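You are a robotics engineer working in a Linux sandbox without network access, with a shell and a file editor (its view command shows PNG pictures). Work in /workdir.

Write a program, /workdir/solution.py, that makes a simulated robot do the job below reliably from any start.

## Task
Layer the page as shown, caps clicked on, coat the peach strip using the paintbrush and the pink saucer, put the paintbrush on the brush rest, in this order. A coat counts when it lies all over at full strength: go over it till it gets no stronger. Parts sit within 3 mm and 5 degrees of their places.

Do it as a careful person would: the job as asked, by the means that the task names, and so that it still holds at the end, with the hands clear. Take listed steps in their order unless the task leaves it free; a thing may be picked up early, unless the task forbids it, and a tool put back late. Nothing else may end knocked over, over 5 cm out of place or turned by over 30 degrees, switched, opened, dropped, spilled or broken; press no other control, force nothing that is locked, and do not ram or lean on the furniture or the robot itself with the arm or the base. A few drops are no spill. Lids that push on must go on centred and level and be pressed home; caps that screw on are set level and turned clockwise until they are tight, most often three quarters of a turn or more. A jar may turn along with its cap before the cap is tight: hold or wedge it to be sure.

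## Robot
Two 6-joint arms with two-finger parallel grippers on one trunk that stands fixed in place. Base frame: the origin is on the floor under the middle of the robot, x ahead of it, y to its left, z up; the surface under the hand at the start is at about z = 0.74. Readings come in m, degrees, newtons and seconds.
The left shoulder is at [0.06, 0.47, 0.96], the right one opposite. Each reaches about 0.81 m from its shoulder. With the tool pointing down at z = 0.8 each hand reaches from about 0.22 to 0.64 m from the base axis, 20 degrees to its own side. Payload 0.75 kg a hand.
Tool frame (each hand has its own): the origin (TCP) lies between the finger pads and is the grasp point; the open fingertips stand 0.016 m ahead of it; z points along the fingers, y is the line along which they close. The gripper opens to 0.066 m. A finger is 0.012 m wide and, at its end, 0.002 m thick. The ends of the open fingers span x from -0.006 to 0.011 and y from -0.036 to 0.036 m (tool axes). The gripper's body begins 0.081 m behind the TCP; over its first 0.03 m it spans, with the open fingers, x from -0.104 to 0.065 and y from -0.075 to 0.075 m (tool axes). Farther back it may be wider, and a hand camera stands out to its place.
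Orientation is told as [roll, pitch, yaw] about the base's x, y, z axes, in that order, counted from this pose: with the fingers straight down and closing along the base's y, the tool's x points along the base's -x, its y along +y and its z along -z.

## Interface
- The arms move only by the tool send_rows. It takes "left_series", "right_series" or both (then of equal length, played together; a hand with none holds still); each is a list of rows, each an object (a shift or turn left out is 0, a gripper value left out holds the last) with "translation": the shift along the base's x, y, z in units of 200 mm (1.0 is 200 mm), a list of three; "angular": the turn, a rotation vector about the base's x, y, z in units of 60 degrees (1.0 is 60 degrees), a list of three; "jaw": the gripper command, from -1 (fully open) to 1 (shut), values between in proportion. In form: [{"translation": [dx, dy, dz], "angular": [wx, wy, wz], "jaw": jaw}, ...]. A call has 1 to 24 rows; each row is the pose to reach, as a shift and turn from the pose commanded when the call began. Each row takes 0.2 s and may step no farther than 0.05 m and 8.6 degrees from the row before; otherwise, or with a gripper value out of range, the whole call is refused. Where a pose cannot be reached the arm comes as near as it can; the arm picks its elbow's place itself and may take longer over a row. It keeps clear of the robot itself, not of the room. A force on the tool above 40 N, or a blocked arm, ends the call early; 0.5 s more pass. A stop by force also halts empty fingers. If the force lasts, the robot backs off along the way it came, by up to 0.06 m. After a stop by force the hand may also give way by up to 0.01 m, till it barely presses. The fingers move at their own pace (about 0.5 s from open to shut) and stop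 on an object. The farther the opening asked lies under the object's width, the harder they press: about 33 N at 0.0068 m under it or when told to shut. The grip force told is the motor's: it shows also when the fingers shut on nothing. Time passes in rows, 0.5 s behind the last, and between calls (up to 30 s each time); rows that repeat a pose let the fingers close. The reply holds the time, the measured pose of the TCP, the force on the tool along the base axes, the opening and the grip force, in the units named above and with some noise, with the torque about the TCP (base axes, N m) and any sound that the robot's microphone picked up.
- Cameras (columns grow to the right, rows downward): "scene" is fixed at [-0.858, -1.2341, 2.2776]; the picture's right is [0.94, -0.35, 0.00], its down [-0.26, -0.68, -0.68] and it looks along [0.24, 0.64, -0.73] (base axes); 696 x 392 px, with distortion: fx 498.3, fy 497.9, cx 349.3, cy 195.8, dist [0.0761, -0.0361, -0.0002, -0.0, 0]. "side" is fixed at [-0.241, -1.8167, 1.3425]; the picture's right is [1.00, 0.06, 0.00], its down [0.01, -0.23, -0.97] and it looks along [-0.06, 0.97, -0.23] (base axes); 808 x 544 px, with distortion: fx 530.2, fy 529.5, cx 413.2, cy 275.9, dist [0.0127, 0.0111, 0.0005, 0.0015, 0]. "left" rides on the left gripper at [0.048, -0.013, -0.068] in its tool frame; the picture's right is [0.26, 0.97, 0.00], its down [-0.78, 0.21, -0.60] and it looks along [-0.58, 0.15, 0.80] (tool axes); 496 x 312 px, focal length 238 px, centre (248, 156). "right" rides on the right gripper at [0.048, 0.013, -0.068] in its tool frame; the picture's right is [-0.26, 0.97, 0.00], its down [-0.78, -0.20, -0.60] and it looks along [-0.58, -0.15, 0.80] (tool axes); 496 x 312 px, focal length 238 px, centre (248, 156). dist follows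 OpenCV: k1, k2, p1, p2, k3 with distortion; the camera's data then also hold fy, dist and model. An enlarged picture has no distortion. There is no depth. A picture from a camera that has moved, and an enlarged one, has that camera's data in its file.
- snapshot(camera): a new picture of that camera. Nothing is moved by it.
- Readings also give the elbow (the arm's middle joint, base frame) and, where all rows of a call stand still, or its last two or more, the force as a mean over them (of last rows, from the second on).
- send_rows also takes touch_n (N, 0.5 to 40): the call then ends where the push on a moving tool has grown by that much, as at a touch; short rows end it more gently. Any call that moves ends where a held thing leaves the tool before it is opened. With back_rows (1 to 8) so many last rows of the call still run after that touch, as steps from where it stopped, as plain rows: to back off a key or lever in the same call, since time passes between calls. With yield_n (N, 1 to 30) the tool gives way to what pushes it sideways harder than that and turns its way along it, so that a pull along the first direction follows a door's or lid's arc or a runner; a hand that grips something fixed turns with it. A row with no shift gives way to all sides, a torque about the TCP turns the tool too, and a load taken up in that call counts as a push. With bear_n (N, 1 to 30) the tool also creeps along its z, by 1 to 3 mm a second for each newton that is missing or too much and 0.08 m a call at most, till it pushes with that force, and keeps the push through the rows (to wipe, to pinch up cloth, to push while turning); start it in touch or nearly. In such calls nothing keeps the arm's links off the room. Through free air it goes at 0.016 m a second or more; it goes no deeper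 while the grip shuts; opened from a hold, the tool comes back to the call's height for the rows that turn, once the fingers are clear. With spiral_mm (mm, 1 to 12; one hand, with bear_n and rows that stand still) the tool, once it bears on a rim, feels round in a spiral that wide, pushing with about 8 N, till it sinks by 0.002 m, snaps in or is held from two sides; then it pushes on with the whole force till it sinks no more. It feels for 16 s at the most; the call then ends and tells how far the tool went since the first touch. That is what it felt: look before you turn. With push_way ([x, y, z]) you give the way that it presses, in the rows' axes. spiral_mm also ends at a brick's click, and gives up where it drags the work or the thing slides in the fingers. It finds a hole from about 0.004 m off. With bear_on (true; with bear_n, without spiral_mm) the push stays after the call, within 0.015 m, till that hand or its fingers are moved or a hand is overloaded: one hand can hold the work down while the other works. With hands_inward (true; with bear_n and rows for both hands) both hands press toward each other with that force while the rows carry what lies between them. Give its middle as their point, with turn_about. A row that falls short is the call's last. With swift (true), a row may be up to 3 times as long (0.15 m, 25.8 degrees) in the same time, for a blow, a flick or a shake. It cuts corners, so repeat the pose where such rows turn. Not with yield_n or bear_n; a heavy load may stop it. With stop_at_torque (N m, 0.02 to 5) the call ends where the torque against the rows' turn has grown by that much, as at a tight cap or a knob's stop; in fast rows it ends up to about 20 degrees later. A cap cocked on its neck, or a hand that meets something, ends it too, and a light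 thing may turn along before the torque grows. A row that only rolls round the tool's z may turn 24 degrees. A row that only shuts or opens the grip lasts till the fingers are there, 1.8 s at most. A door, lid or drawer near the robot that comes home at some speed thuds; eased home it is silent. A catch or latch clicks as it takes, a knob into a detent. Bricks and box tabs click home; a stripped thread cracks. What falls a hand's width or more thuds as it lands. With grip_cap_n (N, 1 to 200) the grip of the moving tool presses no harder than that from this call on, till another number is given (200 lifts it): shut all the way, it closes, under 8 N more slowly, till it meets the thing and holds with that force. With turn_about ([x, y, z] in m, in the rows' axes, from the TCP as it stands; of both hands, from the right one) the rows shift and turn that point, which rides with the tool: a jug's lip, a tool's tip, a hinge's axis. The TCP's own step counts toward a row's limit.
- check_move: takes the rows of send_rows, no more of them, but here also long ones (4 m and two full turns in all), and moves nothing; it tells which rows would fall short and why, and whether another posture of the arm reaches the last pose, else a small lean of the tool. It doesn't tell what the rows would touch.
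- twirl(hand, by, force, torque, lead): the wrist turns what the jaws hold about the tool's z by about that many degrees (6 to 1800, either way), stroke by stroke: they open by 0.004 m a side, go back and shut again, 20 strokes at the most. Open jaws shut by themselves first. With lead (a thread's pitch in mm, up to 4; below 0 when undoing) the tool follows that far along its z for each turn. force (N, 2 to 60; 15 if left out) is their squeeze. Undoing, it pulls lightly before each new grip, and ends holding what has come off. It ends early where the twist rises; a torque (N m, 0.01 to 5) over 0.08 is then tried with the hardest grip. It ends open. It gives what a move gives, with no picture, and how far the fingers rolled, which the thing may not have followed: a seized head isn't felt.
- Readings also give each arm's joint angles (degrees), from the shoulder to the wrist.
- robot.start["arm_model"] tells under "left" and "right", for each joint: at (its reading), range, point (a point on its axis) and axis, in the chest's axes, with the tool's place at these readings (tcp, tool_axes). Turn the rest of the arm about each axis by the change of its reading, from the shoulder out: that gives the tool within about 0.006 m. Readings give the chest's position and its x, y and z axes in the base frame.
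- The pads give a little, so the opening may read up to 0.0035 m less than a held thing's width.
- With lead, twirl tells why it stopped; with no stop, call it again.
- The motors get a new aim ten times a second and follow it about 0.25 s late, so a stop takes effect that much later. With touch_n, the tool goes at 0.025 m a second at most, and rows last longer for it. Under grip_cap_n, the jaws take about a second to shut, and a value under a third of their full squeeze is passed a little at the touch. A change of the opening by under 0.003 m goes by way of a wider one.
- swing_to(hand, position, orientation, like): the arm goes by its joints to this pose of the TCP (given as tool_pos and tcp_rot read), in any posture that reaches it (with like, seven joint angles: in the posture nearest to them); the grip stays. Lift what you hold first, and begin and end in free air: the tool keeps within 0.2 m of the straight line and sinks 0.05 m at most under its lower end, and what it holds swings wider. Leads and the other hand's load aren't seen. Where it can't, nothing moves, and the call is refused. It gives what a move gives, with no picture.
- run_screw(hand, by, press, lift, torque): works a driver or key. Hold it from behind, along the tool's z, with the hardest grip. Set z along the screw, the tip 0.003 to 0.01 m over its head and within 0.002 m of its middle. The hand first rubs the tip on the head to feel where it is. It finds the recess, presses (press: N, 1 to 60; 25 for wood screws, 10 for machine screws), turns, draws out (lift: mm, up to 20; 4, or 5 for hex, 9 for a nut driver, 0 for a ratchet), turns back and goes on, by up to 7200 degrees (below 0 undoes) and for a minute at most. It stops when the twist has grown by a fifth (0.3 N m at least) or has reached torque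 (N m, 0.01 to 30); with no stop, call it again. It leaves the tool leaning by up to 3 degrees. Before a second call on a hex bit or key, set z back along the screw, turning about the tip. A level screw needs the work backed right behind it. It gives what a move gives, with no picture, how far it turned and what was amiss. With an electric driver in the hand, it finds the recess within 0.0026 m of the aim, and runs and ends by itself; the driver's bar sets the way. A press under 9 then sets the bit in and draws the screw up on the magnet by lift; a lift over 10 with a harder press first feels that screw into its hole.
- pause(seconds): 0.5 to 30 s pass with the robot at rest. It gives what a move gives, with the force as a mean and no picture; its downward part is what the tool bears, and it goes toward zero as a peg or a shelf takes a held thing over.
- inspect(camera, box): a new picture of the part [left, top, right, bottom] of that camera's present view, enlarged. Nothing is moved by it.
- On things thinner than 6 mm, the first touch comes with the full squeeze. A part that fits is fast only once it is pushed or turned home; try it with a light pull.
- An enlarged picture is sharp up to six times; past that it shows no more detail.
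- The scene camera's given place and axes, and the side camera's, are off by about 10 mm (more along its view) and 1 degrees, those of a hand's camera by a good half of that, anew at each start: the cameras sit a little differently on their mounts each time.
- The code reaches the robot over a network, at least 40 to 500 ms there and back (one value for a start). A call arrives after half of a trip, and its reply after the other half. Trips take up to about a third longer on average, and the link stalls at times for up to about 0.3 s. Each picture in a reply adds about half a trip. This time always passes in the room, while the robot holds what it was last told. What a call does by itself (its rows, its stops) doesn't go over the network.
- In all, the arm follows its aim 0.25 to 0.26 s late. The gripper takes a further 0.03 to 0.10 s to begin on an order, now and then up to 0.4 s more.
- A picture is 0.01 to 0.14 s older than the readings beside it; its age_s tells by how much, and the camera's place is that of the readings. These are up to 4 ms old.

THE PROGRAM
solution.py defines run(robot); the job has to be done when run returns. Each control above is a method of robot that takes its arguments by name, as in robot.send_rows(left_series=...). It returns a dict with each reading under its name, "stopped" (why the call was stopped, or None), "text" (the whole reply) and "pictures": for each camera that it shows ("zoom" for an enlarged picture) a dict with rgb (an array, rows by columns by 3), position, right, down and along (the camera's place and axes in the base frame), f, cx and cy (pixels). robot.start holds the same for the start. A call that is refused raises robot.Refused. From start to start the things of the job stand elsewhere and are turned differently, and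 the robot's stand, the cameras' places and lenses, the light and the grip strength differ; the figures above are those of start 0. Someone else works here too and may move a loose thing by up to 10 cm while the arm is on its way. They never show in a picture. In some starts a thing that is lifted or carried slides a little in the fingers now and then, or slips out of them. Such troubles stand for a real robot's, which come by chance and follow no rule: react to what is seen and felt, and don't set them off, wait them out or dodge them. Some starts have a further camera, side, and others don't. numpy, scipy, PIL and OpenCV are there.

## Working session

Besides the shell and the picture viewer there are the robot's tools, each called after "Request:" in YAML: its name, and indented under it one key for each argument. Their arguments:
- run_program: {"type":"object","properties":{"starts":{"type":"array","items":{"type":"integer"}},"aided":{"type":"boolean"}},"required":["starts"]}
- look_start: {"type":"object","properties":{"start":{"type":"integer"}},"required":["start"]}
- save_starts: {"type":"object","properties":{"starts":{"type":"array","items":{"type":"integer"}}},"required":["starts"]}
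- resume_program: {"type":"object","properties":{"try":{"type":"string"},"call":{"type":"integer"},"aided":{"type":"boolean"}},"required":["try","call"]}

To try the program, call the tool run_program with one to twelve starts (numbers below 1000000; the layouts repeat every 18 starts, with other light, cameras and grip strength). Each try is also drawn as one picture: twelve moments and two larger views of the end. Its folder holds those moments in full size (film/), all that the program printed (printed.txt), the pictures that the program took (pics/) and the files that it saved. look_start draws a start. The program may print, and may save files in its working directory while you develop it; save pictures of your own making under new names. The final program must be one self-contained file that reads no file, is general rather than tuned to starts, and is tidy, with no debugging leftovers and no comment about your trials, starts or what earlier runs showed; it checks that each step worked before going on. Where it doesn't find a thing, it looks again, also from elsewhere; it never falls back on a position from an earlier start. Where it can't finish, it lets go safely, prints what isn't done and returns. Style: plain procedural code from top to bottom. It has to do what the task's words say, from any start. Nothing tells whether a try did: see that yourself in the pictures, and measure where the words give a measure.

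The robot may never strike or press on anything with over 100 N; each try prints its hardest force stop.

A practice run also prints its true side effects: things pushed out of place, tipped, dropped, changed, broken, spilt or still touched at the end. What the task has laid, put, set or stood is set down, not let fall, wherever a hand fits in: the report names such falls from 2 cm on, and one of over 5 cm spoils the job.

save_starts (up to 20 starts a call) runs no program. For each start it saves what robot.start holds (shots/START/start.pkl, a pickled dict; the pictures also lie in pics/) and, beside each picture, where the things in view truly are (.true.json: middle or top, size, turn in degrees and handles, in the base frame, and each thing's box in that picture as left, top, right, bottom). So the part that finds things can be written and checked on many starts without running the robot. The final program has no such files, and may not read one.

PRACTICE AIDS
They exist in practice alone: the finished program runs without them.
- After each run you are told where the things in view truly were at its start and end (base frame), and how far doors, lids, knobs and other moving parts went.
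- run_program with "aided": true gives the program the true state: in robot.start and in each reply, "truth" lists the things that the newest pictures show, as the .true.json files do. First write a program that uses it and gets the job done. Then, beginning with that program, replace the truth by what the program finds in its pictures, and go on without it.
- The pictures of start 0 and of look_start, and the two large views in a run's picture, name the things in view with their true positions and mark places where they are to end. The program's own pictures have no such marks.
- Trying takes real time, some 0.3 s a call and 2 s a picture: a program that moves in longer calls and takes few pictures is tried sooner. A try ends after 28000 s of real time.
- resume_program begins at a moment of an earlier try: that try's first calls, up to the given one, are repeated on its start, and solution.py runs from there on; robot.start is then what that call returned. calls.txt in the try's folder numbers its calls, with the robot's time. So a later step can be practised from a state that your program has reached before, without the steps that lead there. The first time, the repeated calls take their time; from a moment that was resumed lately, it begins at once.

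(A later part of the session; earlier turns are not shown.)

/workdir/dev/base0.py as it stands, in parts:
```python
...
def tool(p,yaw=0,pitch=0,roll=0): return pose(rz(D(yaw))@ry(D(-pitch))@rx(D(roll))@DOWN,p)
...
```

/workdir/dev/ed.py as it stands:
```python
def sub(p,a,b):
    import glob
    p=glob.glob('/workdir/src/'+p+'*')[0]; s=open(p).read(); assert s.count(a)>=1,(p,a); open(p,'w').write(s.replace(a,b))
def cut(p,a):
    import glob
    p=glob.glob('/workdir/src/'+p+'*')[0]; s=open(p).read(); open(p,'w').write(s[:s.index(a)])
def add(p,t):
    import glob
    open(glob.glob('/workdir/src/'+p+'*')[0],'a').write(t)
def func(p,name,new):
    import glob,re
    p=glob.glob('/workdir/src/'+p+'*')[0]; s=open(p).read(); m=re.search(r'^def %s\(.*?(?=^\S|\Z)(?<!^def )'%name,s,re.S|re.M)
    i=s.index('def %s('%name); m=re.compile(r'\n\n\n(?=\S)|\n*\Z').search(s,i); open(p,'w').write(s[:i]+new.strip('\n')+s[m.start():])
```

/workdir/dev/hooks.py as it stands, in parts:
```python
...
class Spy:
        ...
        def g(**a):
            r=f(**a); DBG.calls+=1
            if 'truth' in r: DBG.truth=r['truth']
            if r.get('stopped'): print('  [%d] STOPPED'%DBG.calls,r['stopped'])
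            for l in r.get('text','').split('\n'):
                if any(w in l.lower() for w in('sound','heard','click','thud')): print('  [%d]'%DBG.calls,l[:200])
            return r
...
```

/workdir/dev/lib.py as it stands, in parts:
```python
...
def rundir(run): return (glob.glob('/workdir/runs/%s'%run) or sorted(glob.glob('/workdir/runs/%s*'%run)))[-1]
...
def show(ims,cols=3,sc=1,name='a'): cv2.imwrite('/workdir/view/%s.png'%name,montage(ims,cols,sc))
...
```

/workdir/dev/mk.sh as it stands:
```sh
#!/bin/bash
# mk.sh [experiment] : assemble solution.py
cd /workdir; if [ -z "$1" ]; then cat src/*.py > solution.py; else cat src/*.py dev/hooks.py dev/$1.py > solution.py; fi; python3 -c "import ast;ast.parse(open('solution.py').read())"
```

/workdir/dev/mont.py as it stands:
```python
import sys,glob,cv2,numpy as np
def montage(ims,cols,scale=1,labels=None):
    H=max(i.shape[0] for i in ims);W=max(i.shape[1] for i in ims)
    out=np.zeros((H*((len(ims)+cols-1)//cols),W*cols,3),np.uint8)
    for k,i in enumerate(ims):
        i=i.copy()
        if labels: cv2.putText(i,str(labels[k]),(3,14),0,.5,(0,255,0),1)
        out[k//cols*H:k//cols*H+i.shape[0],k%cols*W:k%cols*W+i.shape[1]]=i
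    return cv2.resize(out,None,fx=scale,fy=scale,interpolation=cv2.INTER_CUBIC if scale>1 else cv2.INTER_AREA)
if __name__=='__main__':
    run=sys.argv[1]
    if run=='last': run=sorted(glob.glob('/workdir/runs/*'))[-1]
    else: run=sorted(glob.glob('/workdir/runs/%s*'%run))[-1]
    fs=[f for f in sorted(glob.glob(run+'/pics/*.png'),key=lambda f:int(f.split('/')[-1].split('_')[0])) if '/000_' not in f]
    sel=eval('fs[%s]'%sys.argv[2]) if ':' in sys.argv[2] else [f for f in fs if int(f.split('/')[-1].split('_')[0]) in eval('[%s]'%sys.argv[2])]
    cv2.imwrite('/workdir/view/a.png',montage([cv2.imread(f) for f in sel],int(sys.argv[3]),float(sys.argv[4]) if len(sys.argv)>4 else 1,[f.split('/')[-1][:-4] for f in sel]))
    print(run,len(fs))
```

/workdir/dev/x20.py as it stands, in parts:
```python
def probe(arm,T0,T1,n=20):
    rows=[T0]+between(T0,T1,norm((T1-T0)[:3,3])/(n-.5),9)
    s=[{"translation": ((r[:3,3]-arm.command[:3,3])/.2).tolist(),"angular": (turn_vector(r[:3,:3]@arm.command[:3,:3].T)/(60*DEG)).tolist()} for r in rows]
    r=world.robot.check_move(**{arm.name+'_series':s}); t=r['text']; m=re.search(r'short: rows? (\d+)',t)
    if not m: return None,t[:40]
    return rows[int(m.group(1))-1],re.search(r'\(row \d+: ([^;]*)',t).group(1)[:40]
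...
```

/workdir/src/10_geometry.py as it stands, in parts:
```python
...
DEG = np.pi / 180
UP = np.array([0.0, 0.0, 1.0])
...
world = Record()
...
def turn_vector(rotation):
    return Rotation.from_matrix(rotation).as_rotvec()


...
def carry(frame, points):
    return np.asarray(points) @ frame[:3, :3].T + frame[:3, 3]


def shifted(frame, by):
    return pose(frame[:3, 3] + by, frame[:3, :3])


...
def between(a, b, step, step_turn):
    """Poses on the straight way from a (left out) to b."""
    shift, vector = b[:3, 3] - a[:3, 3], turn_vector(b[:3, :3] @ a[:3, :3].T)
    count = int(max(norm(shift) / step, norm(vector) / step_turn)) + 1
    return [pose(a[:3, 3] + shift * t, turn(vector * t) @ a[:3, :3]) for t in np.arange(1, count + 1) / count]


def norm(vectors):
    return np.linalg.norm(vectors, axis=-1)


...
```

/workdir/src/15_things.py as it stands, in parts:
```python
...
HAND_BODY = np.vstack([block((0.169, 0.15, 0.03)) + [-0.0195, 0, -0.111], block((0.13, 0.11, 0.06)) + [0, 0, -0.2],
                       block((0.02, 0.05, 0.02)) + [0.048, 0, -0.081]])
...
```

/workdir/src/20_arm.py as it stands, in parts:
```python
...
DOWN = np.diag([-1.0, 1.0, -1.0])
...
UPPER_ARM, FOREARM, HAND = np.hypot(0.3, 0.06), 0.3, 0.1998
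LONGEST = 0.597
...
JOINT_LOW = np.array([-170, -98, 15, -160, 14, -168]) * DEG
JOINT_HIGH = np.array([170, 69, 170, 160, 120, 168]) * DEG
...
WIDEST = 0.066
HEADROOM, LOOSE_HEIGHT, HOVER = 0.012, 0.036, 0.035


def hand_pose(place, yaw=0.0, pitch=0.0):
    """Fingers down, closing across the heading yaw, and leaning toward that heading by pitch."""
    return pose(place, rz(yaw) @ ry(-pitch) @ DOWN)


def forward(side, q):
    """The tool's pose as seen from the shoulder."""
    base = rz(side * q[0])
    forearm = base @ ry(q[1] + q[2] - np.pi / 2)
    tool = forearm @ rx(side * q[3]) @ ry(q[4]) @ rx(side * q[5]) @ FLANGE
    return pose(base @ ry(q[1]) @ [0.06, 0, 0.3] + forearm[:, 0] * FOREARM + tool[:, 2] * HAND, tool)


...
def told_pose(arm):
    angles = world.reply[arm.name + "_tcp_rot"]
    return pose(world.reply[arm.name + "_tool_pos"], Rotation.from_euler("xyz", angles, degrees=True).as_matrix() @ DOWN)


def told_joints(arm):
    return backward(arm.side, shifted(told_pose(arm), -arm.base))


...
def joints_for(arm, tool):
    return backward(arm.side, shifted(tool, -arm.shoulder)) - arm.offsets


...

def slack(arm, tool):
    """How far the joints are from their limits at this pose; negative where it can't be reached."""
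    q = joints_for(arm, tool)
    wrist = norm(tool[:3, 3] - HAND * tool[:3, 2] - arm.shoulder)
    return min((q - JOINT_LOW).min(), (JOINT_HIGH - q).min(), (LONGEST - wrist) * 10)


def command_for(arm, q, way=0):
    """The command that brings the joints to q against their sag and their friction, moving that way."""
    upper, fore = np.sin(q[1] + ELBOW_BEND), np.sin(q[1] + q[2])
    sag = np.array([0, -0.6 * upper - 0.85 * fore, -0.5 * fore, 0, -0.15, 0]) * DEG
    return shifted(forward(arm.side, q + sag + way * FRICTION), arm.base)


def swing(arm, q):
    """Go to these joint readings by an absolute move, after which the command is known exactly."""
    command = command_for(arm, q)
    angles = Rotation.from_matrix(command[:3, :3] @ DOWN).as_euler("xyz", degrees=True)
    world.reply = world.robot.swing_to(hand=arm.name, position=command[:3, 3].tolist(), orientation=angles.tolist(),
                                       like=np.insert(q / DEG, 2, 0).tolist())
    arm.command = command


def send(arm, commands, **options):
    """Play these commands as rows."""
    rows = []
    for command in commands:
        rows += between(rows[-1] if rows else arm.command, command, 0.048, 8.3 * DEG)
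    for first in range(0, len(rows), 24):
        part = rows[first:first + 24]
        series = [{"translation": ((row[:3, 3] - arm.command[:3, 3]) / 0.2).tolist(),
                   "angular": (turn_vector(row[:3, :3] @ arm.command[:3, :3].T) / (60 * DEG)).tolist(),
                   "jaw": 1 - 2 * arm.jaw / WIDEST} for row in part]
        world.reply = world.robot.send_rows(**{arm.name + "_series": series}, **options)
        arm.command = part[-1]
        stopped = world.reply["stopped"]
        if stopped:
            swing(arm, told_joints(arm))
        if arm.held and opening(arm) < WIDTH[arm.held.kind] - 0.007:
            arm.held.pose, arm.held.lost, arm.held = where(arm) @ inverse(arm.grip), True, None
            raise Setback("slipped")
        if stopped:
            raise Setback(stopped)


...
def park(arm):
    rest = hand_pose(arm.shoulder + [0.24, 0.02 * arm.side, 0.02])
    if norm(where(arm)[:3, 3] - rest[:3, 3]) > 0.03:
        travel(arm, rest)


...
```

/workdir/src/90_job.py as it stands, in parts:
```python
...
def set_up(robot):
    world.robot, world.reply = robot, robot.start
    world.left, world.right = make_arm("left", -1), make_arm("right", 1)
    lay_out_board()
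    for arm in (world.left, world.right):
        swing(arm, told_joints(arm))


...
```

View /workdir/view/a.png

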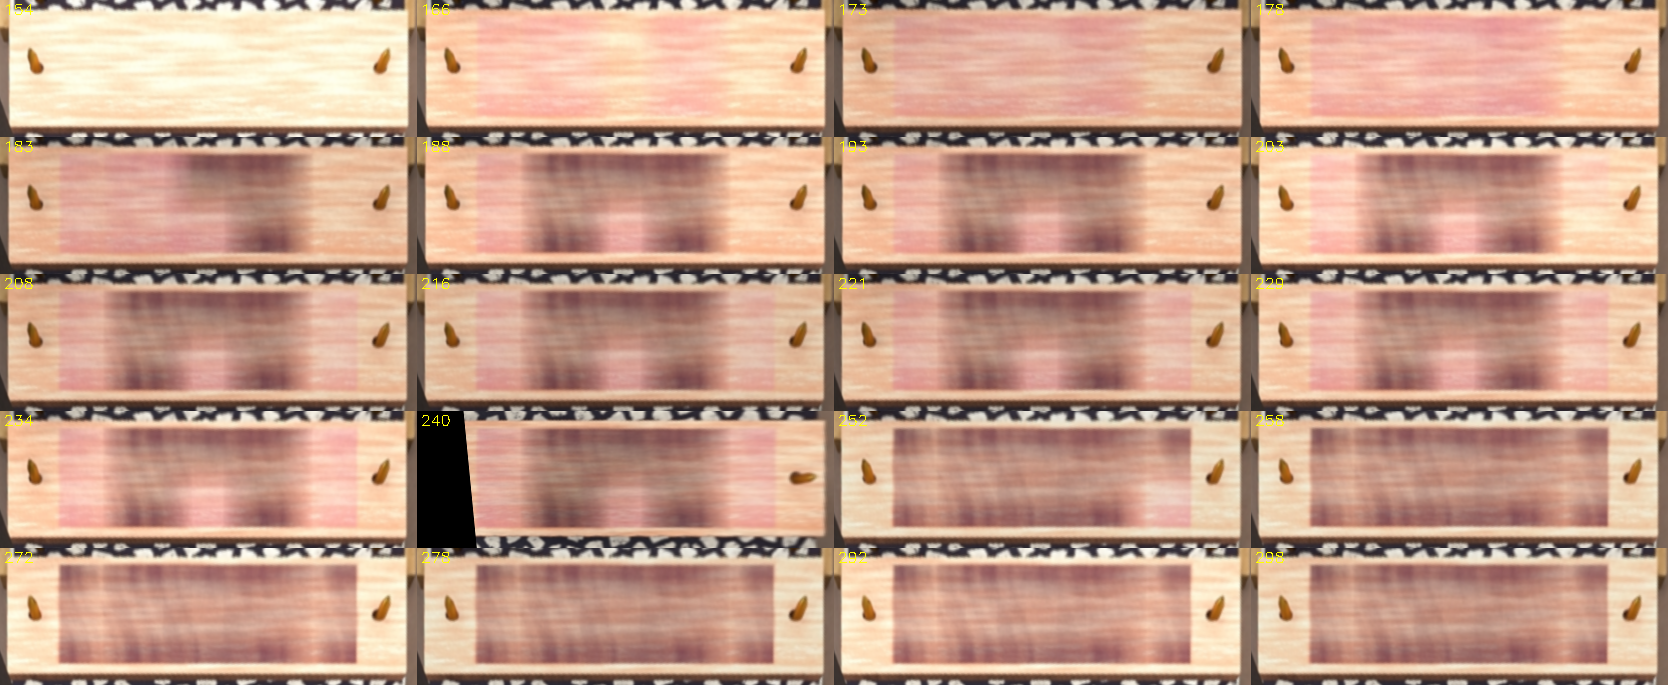

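```bash
cd /workdir; ls runs/033_start0/pics runs/035_start0/pics | tr '\n' ' '; cd dev; python3 - <<'EOF'
from lib import *
import glob
f=sorted(glob.glob('/workdir/runs/033_start0/pics/*right.png'))[-2:]+sorted(glob.glob('/workdir/runs/035_start0/pics/*left.png'))[1:4]+sorted(glob.glob('/workdir/runs/035_start0/pics/*right.png'))[:1]
print(f)
show([cv2.imread(x) for x in f],3)
EOF
```

```text
runs/033_start0/pics: 175_zoom.json 175_zoom.png 185_right.json 185_right.png 187_left.json 187_left.png 188_zoom.json 188_zoom.png 192_right.json 192_right.png 197_left.json 197_left.png 199_left.json 199_left.png 202_zoom.json 202_zoom.png 205_left.json 205_left.png 207_left.json 207_left.png 209_zoom.json 209_zoom.png 215_zoom.json 215_zoom.png 220_zoom.json 220_zoom.png 226_zoom.json 226_zoom.png 232_zoom.json 232_zoom.png  runs/035_start0/pics: 287_zoom.json 287_zoom.png 290_left.json 290_left.png 293_left.json 293_left.png 295_left.json 295_left.png 297_left.json 297_left.png 299_zoom.json 299_zoom.png 306_zoom.json 306_zoom.png 309_right.json 309_right.png 314_left.json 314_left.png 316_left.json 316_left.png 319_left.json 319_left.png 321_zoom.json 321_zoom.png 327_zoom.json 327_zoom.png 330_right.json 330_right.png 336_left.json 336_left.png 338_left.json 338_left.png 340_left.json 340_left.png 342_zoom.json 342_zoom.png 348_zoom.json 348_zoom.png ['/workdir/runs/033_start0/pics/185_right.png', '/workdir/runs/033_start0/pics/192_right.png', '/workdir/runs/035_start0/pics/293_left.png', '/workdir/runs/035_start0/pics/295_left.png', '/workdir/runs/035_start0/pics/297_left.png', '/workdir/runs/035_start0/pics/309_right.png']
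```

View /workdir/view/a.png

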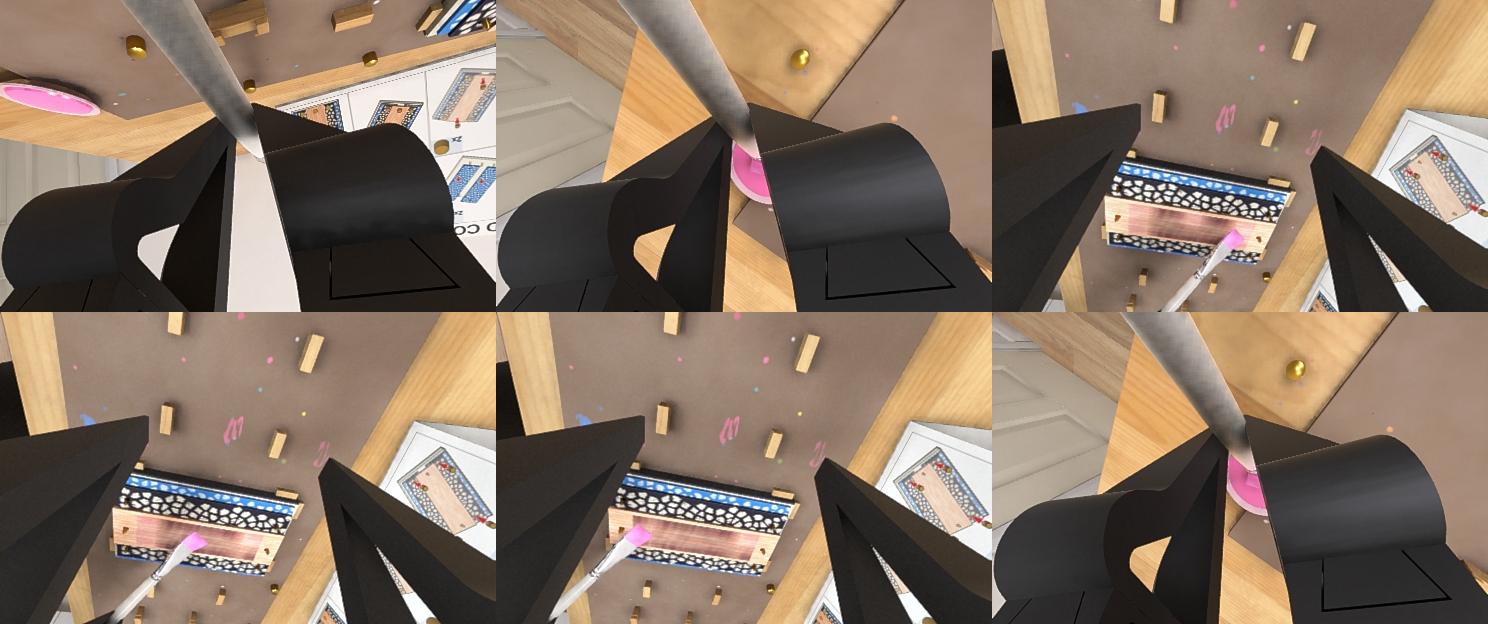

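```bash
cd /workdir/runs; for d in 036_start18 036_start19 036_start20 036_start21 036_start26 037_start27 037_start35 038_start26 038_start28 038_start3 038_start8 039_start0 040_start0; do echo $d $(ls -l --time-style=+%H:%M:%S $d | awk 'NR>1{print $6}' | sort | sed -n '1p;$p') $(wc -l < $d/calls.txt); done; du -sh . ; df -h /workdir | tail -1; head -30 039_start0/calls.txt | cut -c1-200
```

```text
036_start18 00:00:00 21:18:34 47
036_start19 00:00:00 21:18:34 47
036_start20 00:00:00 21:17:57 47
036_start21 00:00:00 21:17:59 47
036_start26 00:00:00 21:17:53 47
037_start27 00:00:00 21:22:39 47
037_start35 00:00:00 21:22:04 47
038_start26 00:00:00 21:35:57 58
038_start28 00:00:00 21:36:03 60
038_start3 00:00:00 21:36:08 63
038_start8 00:00:00 21:36:41 58
039_start0 00:00:00 22:25:37 590
040_start0 00:00:00 23:35:45 10
1.1G	.
/dev/vda        252G  2.7G   79G   4% /
1 0.9 s swing_to
2 1.8 s swing_to
3 6.1 s send_rows
4 8.6 s send_rows
5 10.1 s send_rows
6 10.3 s snapshot
7 11.6 s send_rows
8 11.8 s snapshot
9 13.1 s send_rows
10 13.3 s snapshot
11 15.8 s send_rows
12 16.0 s snapshot
13 19.1 s send_rows
14 19.4 s snapshot
15 23.6 s send_rows
16 23.9 s snapshot
17 27.2 s send_rows
18 27.5 s snapshot
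19 31.3 s send_rows
20 31.6 s snapshot
21 35.9 s send_rows
22 36.2 s snapshot
23 39.7 s send_rows
24 39.9 s snapshot
25 43.7 s send_rows
26 44.0 s snapshot
27 47.9 s send_rows
28 48.1 s snapshot
29 53.9 s send_rows
30 58.8 s send_rows
```

```bash
cd /workdir/dev; cat x20.py; python3 - <<'EOF'
from lib import *
D=[d for d in pickle.load(open(rundir('041')+'/probe.pkl','rb')) if d[5] is None or 'body' in d[6]]
pts=np.vstack([HAND_BODY,[[0,.036,0],[0,-.036,0]]])
def dist(T,xf=.17,zt=.825):
    p=carry(T,pts); g=np.c_[p[:,0]-xf,p[:,2]-zt]; return g.max(1).min()
print([ (d[1:5],d[5][2,3].round(3),round(dist(d[5])*1e3)) for d in D if d[5] is not None and dist(d[5])>0])
print([ (d[1:5],round(dist(hand_pose([d[1],d[2],.73],d[3]*DEG,d[4]*DEG))*1e3)) for d in D if d[5] is None and dist(hand_pose([d[1],d[2],.73],d[3]*DEG,d[4]*DEG))<15])
print(len(D))
EOF
```

```text
def probe(arm,T0,T1,n=20):
    rows=[T0]+between(T0,T1,norm((T1-T0)[:3,3])/(n-.5),9)
    s=[{"translation": ((r[:3,3]-arm.command[:3,3])/.2).tolist(),"angular": (turn_vector(r[:3,:3]@arm.command[:3,:3].T)/(60*DEG)).tolist()} for r in rows]
    r=world.robot.check_move(**{arm.name+'_series':s}); t=r['text']; m=re.search(r'short: rows? (\d+)',t)
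    if not m: return None,t[:40]
    return rows[int(m.group(1))-1],re.search(r'\(row \d+: ([^;]*)',t).group(1)[:40]
def run(robot):
    set_up(Spy(robot)); L,R=world.left,world.right; park(R); park(L); out=[]
    for arm in (L,R):
      s=-arm.side
      for x,y,yaw,p in [(x,.15,0,0) for x in (.06,.12,.16,.19,.21,.23,.26)]+[(x,.1,0,p) for p in (20,35,48) for x in (.22,.25,.28,.31,.34)]+[(x,.2,-60,p) for p in (-40,40) for x in (.2,.24,.28)]+[(x,.2,-120,p) for p in (-40,) for x in (.2,.24,.28,.32)]+[(x,y,0,40) for x in (.25,.29) for y in (.0,.3,.6)]+[(x,.47,a,p) for x in (.25,.29) for a,p in((0,0),(0,20),(90,40),(90,-40))]:
        if arm is R and not(p==48): continue
        T,why=probe(arm,hand_pose([x,y*s,.83],yaw*s*DEG,p*DEG),hand_pose([x,y*s,.73],yaw*s*DEG,p*DEG))
        print(arm.name[0],x,y,yaw,p,None if T is None else T[2,3].round(3),why if 'body' not in why else ''); out.append((arm.name,x,y*s,yaw*s,p,T,why))
    pickle.dump(out,open('probe.pkl','wb')); print({k:v for k,v in robot.start.items() if k not in('pictures','truth','text','arm_model')}.keys())
[((0.06, 0.15, 0, 0), np.float64(0.83), 5), ((0.12, 0.15, 0, 0), np.float64(0.83), 5), ((0.16, 0.15, 0, 0), np.float64(0.83), 5), ((0.19, 0.15, 0, 0), np.float64(0.825), 20), ((0.23, 0.15, 0, 0), np.float64(0.76), 2), ((0.22, 0.1, 0, 20), np.float64(0.79), 2), ((0.25, 0.1, 0, 20), np.float64(0.785), 5), ((0.22, 0.1, 0, 35), np.float64(0.81), 2), ((0.22, 0.1, 0, 48), np.float64(0.83), 3), ((0.25, 0.1, 0, 48), np.float64(0.83), 3), ((0.28, 0.1, 0, 48), np.float64(0.825), 6), ((0.2, 0.2, -60, -40), np.float64(0.83), 5), ((0.2, 0.2, -120, -40), np.float64(0.83), 0), ((0.25, 0.47, 0, 20), np.float64(0.825), 37), ((0.25, 0.47, 90, 40), np.float64(0.785), 5), ((0.25, 0.47, 90, -40), np.float64(0.785), 5), ((0.22, -0.1,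 0, 48), np.float64(0.83), 3), ((0.25, -0.1, 0, 48), np.float64(0.83), 3), ((0.28, -0.1, 0, 48), np.float64(0.825), 6)]
[((0.26, 0.15, 0, 0), 25), ((0.28, 0.1, 0, 20), 11), ((0.31, 0.1, 0, 20), 31), ((0.34, 0.1, 0, 20), 61), ((0.31, 0.1, 0, 35), 6), ((0.34, 0.1, 0, 35), 32), ((0.34, 0.1, 0, 48), -9), ((0.24, 0.2, -60, -40), 9), ((0.28, 0.2, -60, -40), 46), ((0.32, 0.2, -120, -40), 10), ((0.25, 0.47, 0, 0), 15), ((0.29, 0.47, 0, 0), 55), ((0.29, 0.47, 0, 20), 14), ((0.29, 0.47, 90, 40), 45), ((0.29, 0.47, 90, -40), 45), ((0.34, -0.1, 0, 48), -9)]
47
```

```bash
cd /workdir/dev; cp -r ../src src_v3; cat > e6.py <<'EOF'
from ed import *
# ---- arm
sub('20','HEADROOM, LOOSE_HEIGHT, HOVER = 0.012, 0.036, 0.035','HEADROOM, LOOSE_HEIGHT, HOVER = 0.012, 0.036, 0.035\nTRUNK_FRONT, TRUNK_TOP = 0.18, 0.835')
func('20','slack','''
def slack(arm, tool):
    """How far the joints are from their limits at this pose; negative where it can't be reached."""
    q = joints_for(arm, tool)
    wrist = norm(tool[:3, 3] - HAND * tool[:3, 2] - arm.shoulder)
    spare = min((q - JOINT_LOW).min(), (JOINT_HIGH - q).min(), (LONGEST - wrist) * 10)
    if spare > 0:
        hand = carry(shifted(forward(arm.side, q), arm.base), HAND_BODY)
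        spare = min(spare, 15 * np.maximum(hand[:, 0] - TRUNK_FRONT, hand[:, 2] - TRUNK_TOP).min())
    return spare
''')
func('20','heard','''
def note(reply):
    """Keep the newest readings, and all sounds in their order."""
    world.reply = reply
    world.sounds += re.findall(r"\\w+", " ".join(re.findall(r"^heard: (.*)", reply["text"], re.MULTILINE)))
''')
func('20','swing','''
def swing(arm, q):
    """Go to these joint readings by an absolute move, after which the command is known exactly."""
    arm.command = command_for(arm, q)
    angles = Rotation.from_matrix(arm.command[:3, :3] @ DOWN).as_euler("xyz", degrees=True)
    try:
        note(world.robot.swing_to(hand=arm.name, position=arm.command[:3, 3].tolist(), orientation=angles.tolist(),
                                  like=np.insert(q / DEG, 2, 0).tolist()))
    except world.robot.Refused:
        arm.command = told_pose(arm)
''')
sub('20','''        world.reply = world.robot.send_rows(**{arm.name + "_series": series}, **options)
        arm.command = part[-1]
        stopped = world.reply["stopped"]
''','''        note(world.robot.send_rows(**{arm.name + "_series": series}, **options))
        arm.command = part[-1]
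        stopped = world.reply["stopped"] or "short" in world.reply["text"] and "the arm falls short"
''')
sub('90','world.robot, world.reply = robot, robot.start','world.robot, world.reply, world.sounds, world.failures = robot, robot.start, [], []')
EOF
python3 e6.py; cat > x21.py <<'EOF'
def run(robot):
    set_up(Spy(robot)); L,R=world.left,world.right; park(R)
    print(world.reply['text'])
    T=hand_pose([.283,.088,.85],0,48*DEG); 
    for T in (T,shifted(T,-.09*UP),shifted(T,-.05*UP)):
        rows=between(L.command,T,.03,6*DEG)
        s=[{"translation": ((r[:3,3]-L.command[:3,3])/.2).tolist(),"angular": (turn_vector(r[:3,:3]@L.command[:3,:3].T)/(60*DEG)).tolist()} for r in rows]
        r=world.robot.send_rows(left_series=s); L.command=T; print('-----',r['stopped'],list(r.keys())); print('\n'.join(l for l in r['text'].split('\n') if not l.startswith('right')))
    world.reply=r; swing(L,told_joints(L)); print(world.reply['text'])
EOF
./mk.sh x21
```

```text
(no output)
```

Request:
resume_program:
  try: "039_start0"
  call: 2

```text
start 0: the program ran to its end; ended at 14 s after 7 calls; force stops 0; side effects: none; picture: runs/042_start0/film.png
truly, at the start (base frame, m): blue strip middle [0.44, 0.275, 0.763], turned -90.0 degrees; blue strip middle [0.44, -0.1, 0.763], turned -90.0 degrees; black strip middle [0.44, 0.355, 0.763], turned -90.0 degrees; black strip middle [0.44, 0.425, 0.763], turned -90.0 degrees; peach strip middle [0.44, 0.188, 0.763], turned -90.0 degrees; post cap middle [0.461, -0.264, 0.755], turned 53.0 degrees; post cap middle [0.576, -0.062, 0.755], turned -141.0 degrees; post cap middle [0.283, 0.088, 0.747], turned 86.0 degrees; post cap middle [0.49, -0.226, 0.755], turned -106.0 degrees; post cap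 middle [0.407, -0.405, 0.746], turned 103.0 degrees; paintbrush middle [0.514, -0.193, 0.769], turned 171.0 degrees; pink saucer middle [0.496, -0.38, 0.753], turned 12.0 degrees; brush rest top [0.415, -0.185, 0.765], turned 90.0 degrees; paintbrush bristles middle [0.41, -0.177, 0.773], turned to 0.1 degrees (shut -45.0, open 45.0); journal with brass posts middle [0.44, 0.05, 0.765], turned -90.0 degrees; brown work board middle [0.44, 0.05, 0.755], turned -90.0 degrees
truly, at the end (base frame, m): blue strip middle [0.44, 0.275, 0.763], turned -90.0 degrees; blue strip middle [0.44, -0.1, 0.763], turned -90.0 degrees; black strip middle [0.44, 0.355, 0.763], turned -90.0 degrees; black strip middle [0.44, 0.425, 0.763], turned -90.0 degrees; peach strip middle [0.44, 0.188, 0.763], turned -90.0 degrees; post cap middle [0.461, -0.264, 0.755], turned 53.0 degrees; post cap middle [0.283, 0.088, 0.747], turned 86.0 degrees; post cap middle [0.49, -0.226, 0.755], turned -106.0 degrees; post cap middle [0.407, -0.405, 0.746], turned 103.0 degrees; paintbrush middle [0.514, -0.193, 0.769], turned 171.0 degrees; pink saucer middle [0.496, -0.38, 0.753], turned 12.0 degrees; brush rest top [0.415, -0.185, 0.765], turned 90.0 degrees; journal with brass posts middle [0.44, 0.05, 0.765], turned -90.0 degrees; brown work board middle [0.44, 0.05, 0.755], turned -90.0 degrees; paintbrush bristles middle [0.41, -0.177, 0.773], turned to 0.1 degrees (shut -45.0, open 45.0)
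truly, parts that move: paintbrush bristles turns from -45 (shut) to 45 (open) degrees: 0.1 at the start, 0.1 to 0.1 on the way, 0.1 at the end
s far as the arm can', 'right_tool_pos', 'right_tcp_rot', 'right_ft_force', 'right_wrist_torque', 'right_gripper_width', 'right_finger_force', 'right_joint angles', 'right_elbow', "left joints allow a turn about the tool's z of", 'chest position', 'chest axes', 'pictures']
clock: 11.9
left_tool_pos: [0.2859, 0.0952, 0.77]
left_tcp_rot: [1.5, -47.6, -0.5]
left_ft_force: [-0.9, 2.2, 2.6]
left_wrist_torque: [0.03, 0.0, 0.06]
left_gripper_width: 0.066
left_finger_force: 0.0
left_joint angles: [78.3, 37.8, 0.0, 110.8, -71.6, 50.0, 136.5]
left_elbow: [0.1071, 0.2444, 1.161]
left hand out of reach, approached as far as the arm can: row 3 (row 3: the arm would meet the robot's body; short by 0.013 m and 0.0 degrees)
left joints allow a turn about the tool's z of: [30.0, -30.0]
chest position: [-0.0, 0.0002, 0.9599]
chest axes: [[1.0, 0.0, 0.0], [0.0, 1.0, 0.0], [0.0, 0.0, 1.0]]
----- None ['stopped', 'text', 'clock', 'left_tool_pos', 'left_tcp_rot', 'left_ft_force', 'left_wrist_torque', 'left_gripper_width', 'left_finger_force', 'left_joint angles', 'left_elbow', 'right_tool_pos', 'right_tcp_rot', 'right_ft_force', 'right_wrist_torque', 'right_gripper_width', 'right_finger_force', 'right_joint angles', 'right_elbow', "left joints allow a turn about the tool's z of", 'chest position', 'chest axes', 'pictures']
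clock: 13.1
left_tool_pos: [0.2853, 0.0923, 0.7996]
left_tcp_rot: [2.2, -47.4, -1.2]
left_ft_force: [1.1, -2.4, -2.3]
left_wrist_torque: [-0.04, -0.01, -0.09]
left_gripper_width: 0.066
left_finger_force: 0.0
left_joint angles: [78.4, 33.3, 0.0, 110.8, -67.9, 51.5, 130.5]
left_elbow: [0.1032, 0.2602, 1.1782]
left joints allow a turn about the tool's z of: [30.0, -30.0]
chest position: [-0.0, 0.0002, 0.9599]
chest axes: [[1.0, 0.0, 0.0], [0.0, 1.0, 0.0], [0.0, 0.0, 1.0]]
clock: 14.0
left_tool_pos: [0.285, 0.0925, 0.8001]
left_tcp_rot: [2.0, -47.3, -0.9]
left_ft_force: [0.2, 1.0, 0.2]
left_wrist_torque: [0.01, -0.04, 0.05]
left_gripper_width: 0.066
left_finger_force: 0.1
left_joint angles: [78.4, 33.2, 0.0, 110.9, -67.7, 51.5, 130.4]
left_elbow: [0.1032, 0.2602, 1.1782]
right_tool_pos: [0.3022, -0.4511, 0.9831]
right_tcp_rot: [0.2, -0.6, 0.0]
right_ft_force: [0.1, -0.3, 0.4]
right_wrist_torque: [-0.01, 0.02, 0.01]
right_gripper_width: 0.066
right_finger_force: 0.1
right_joint angles: [4.4, -20.4, 0.0, 125.6, 0.1, 74.1, 4.2]
right_elbow: [0.012, -0.474, 1.2621]
chest position: [-0.0, 0.0002, 0.9599]
chest axes: [[1.0, 0.0, 0.0], [0.0, 1.0, 0.0], [0.0, 0.0, 1.0]]
```

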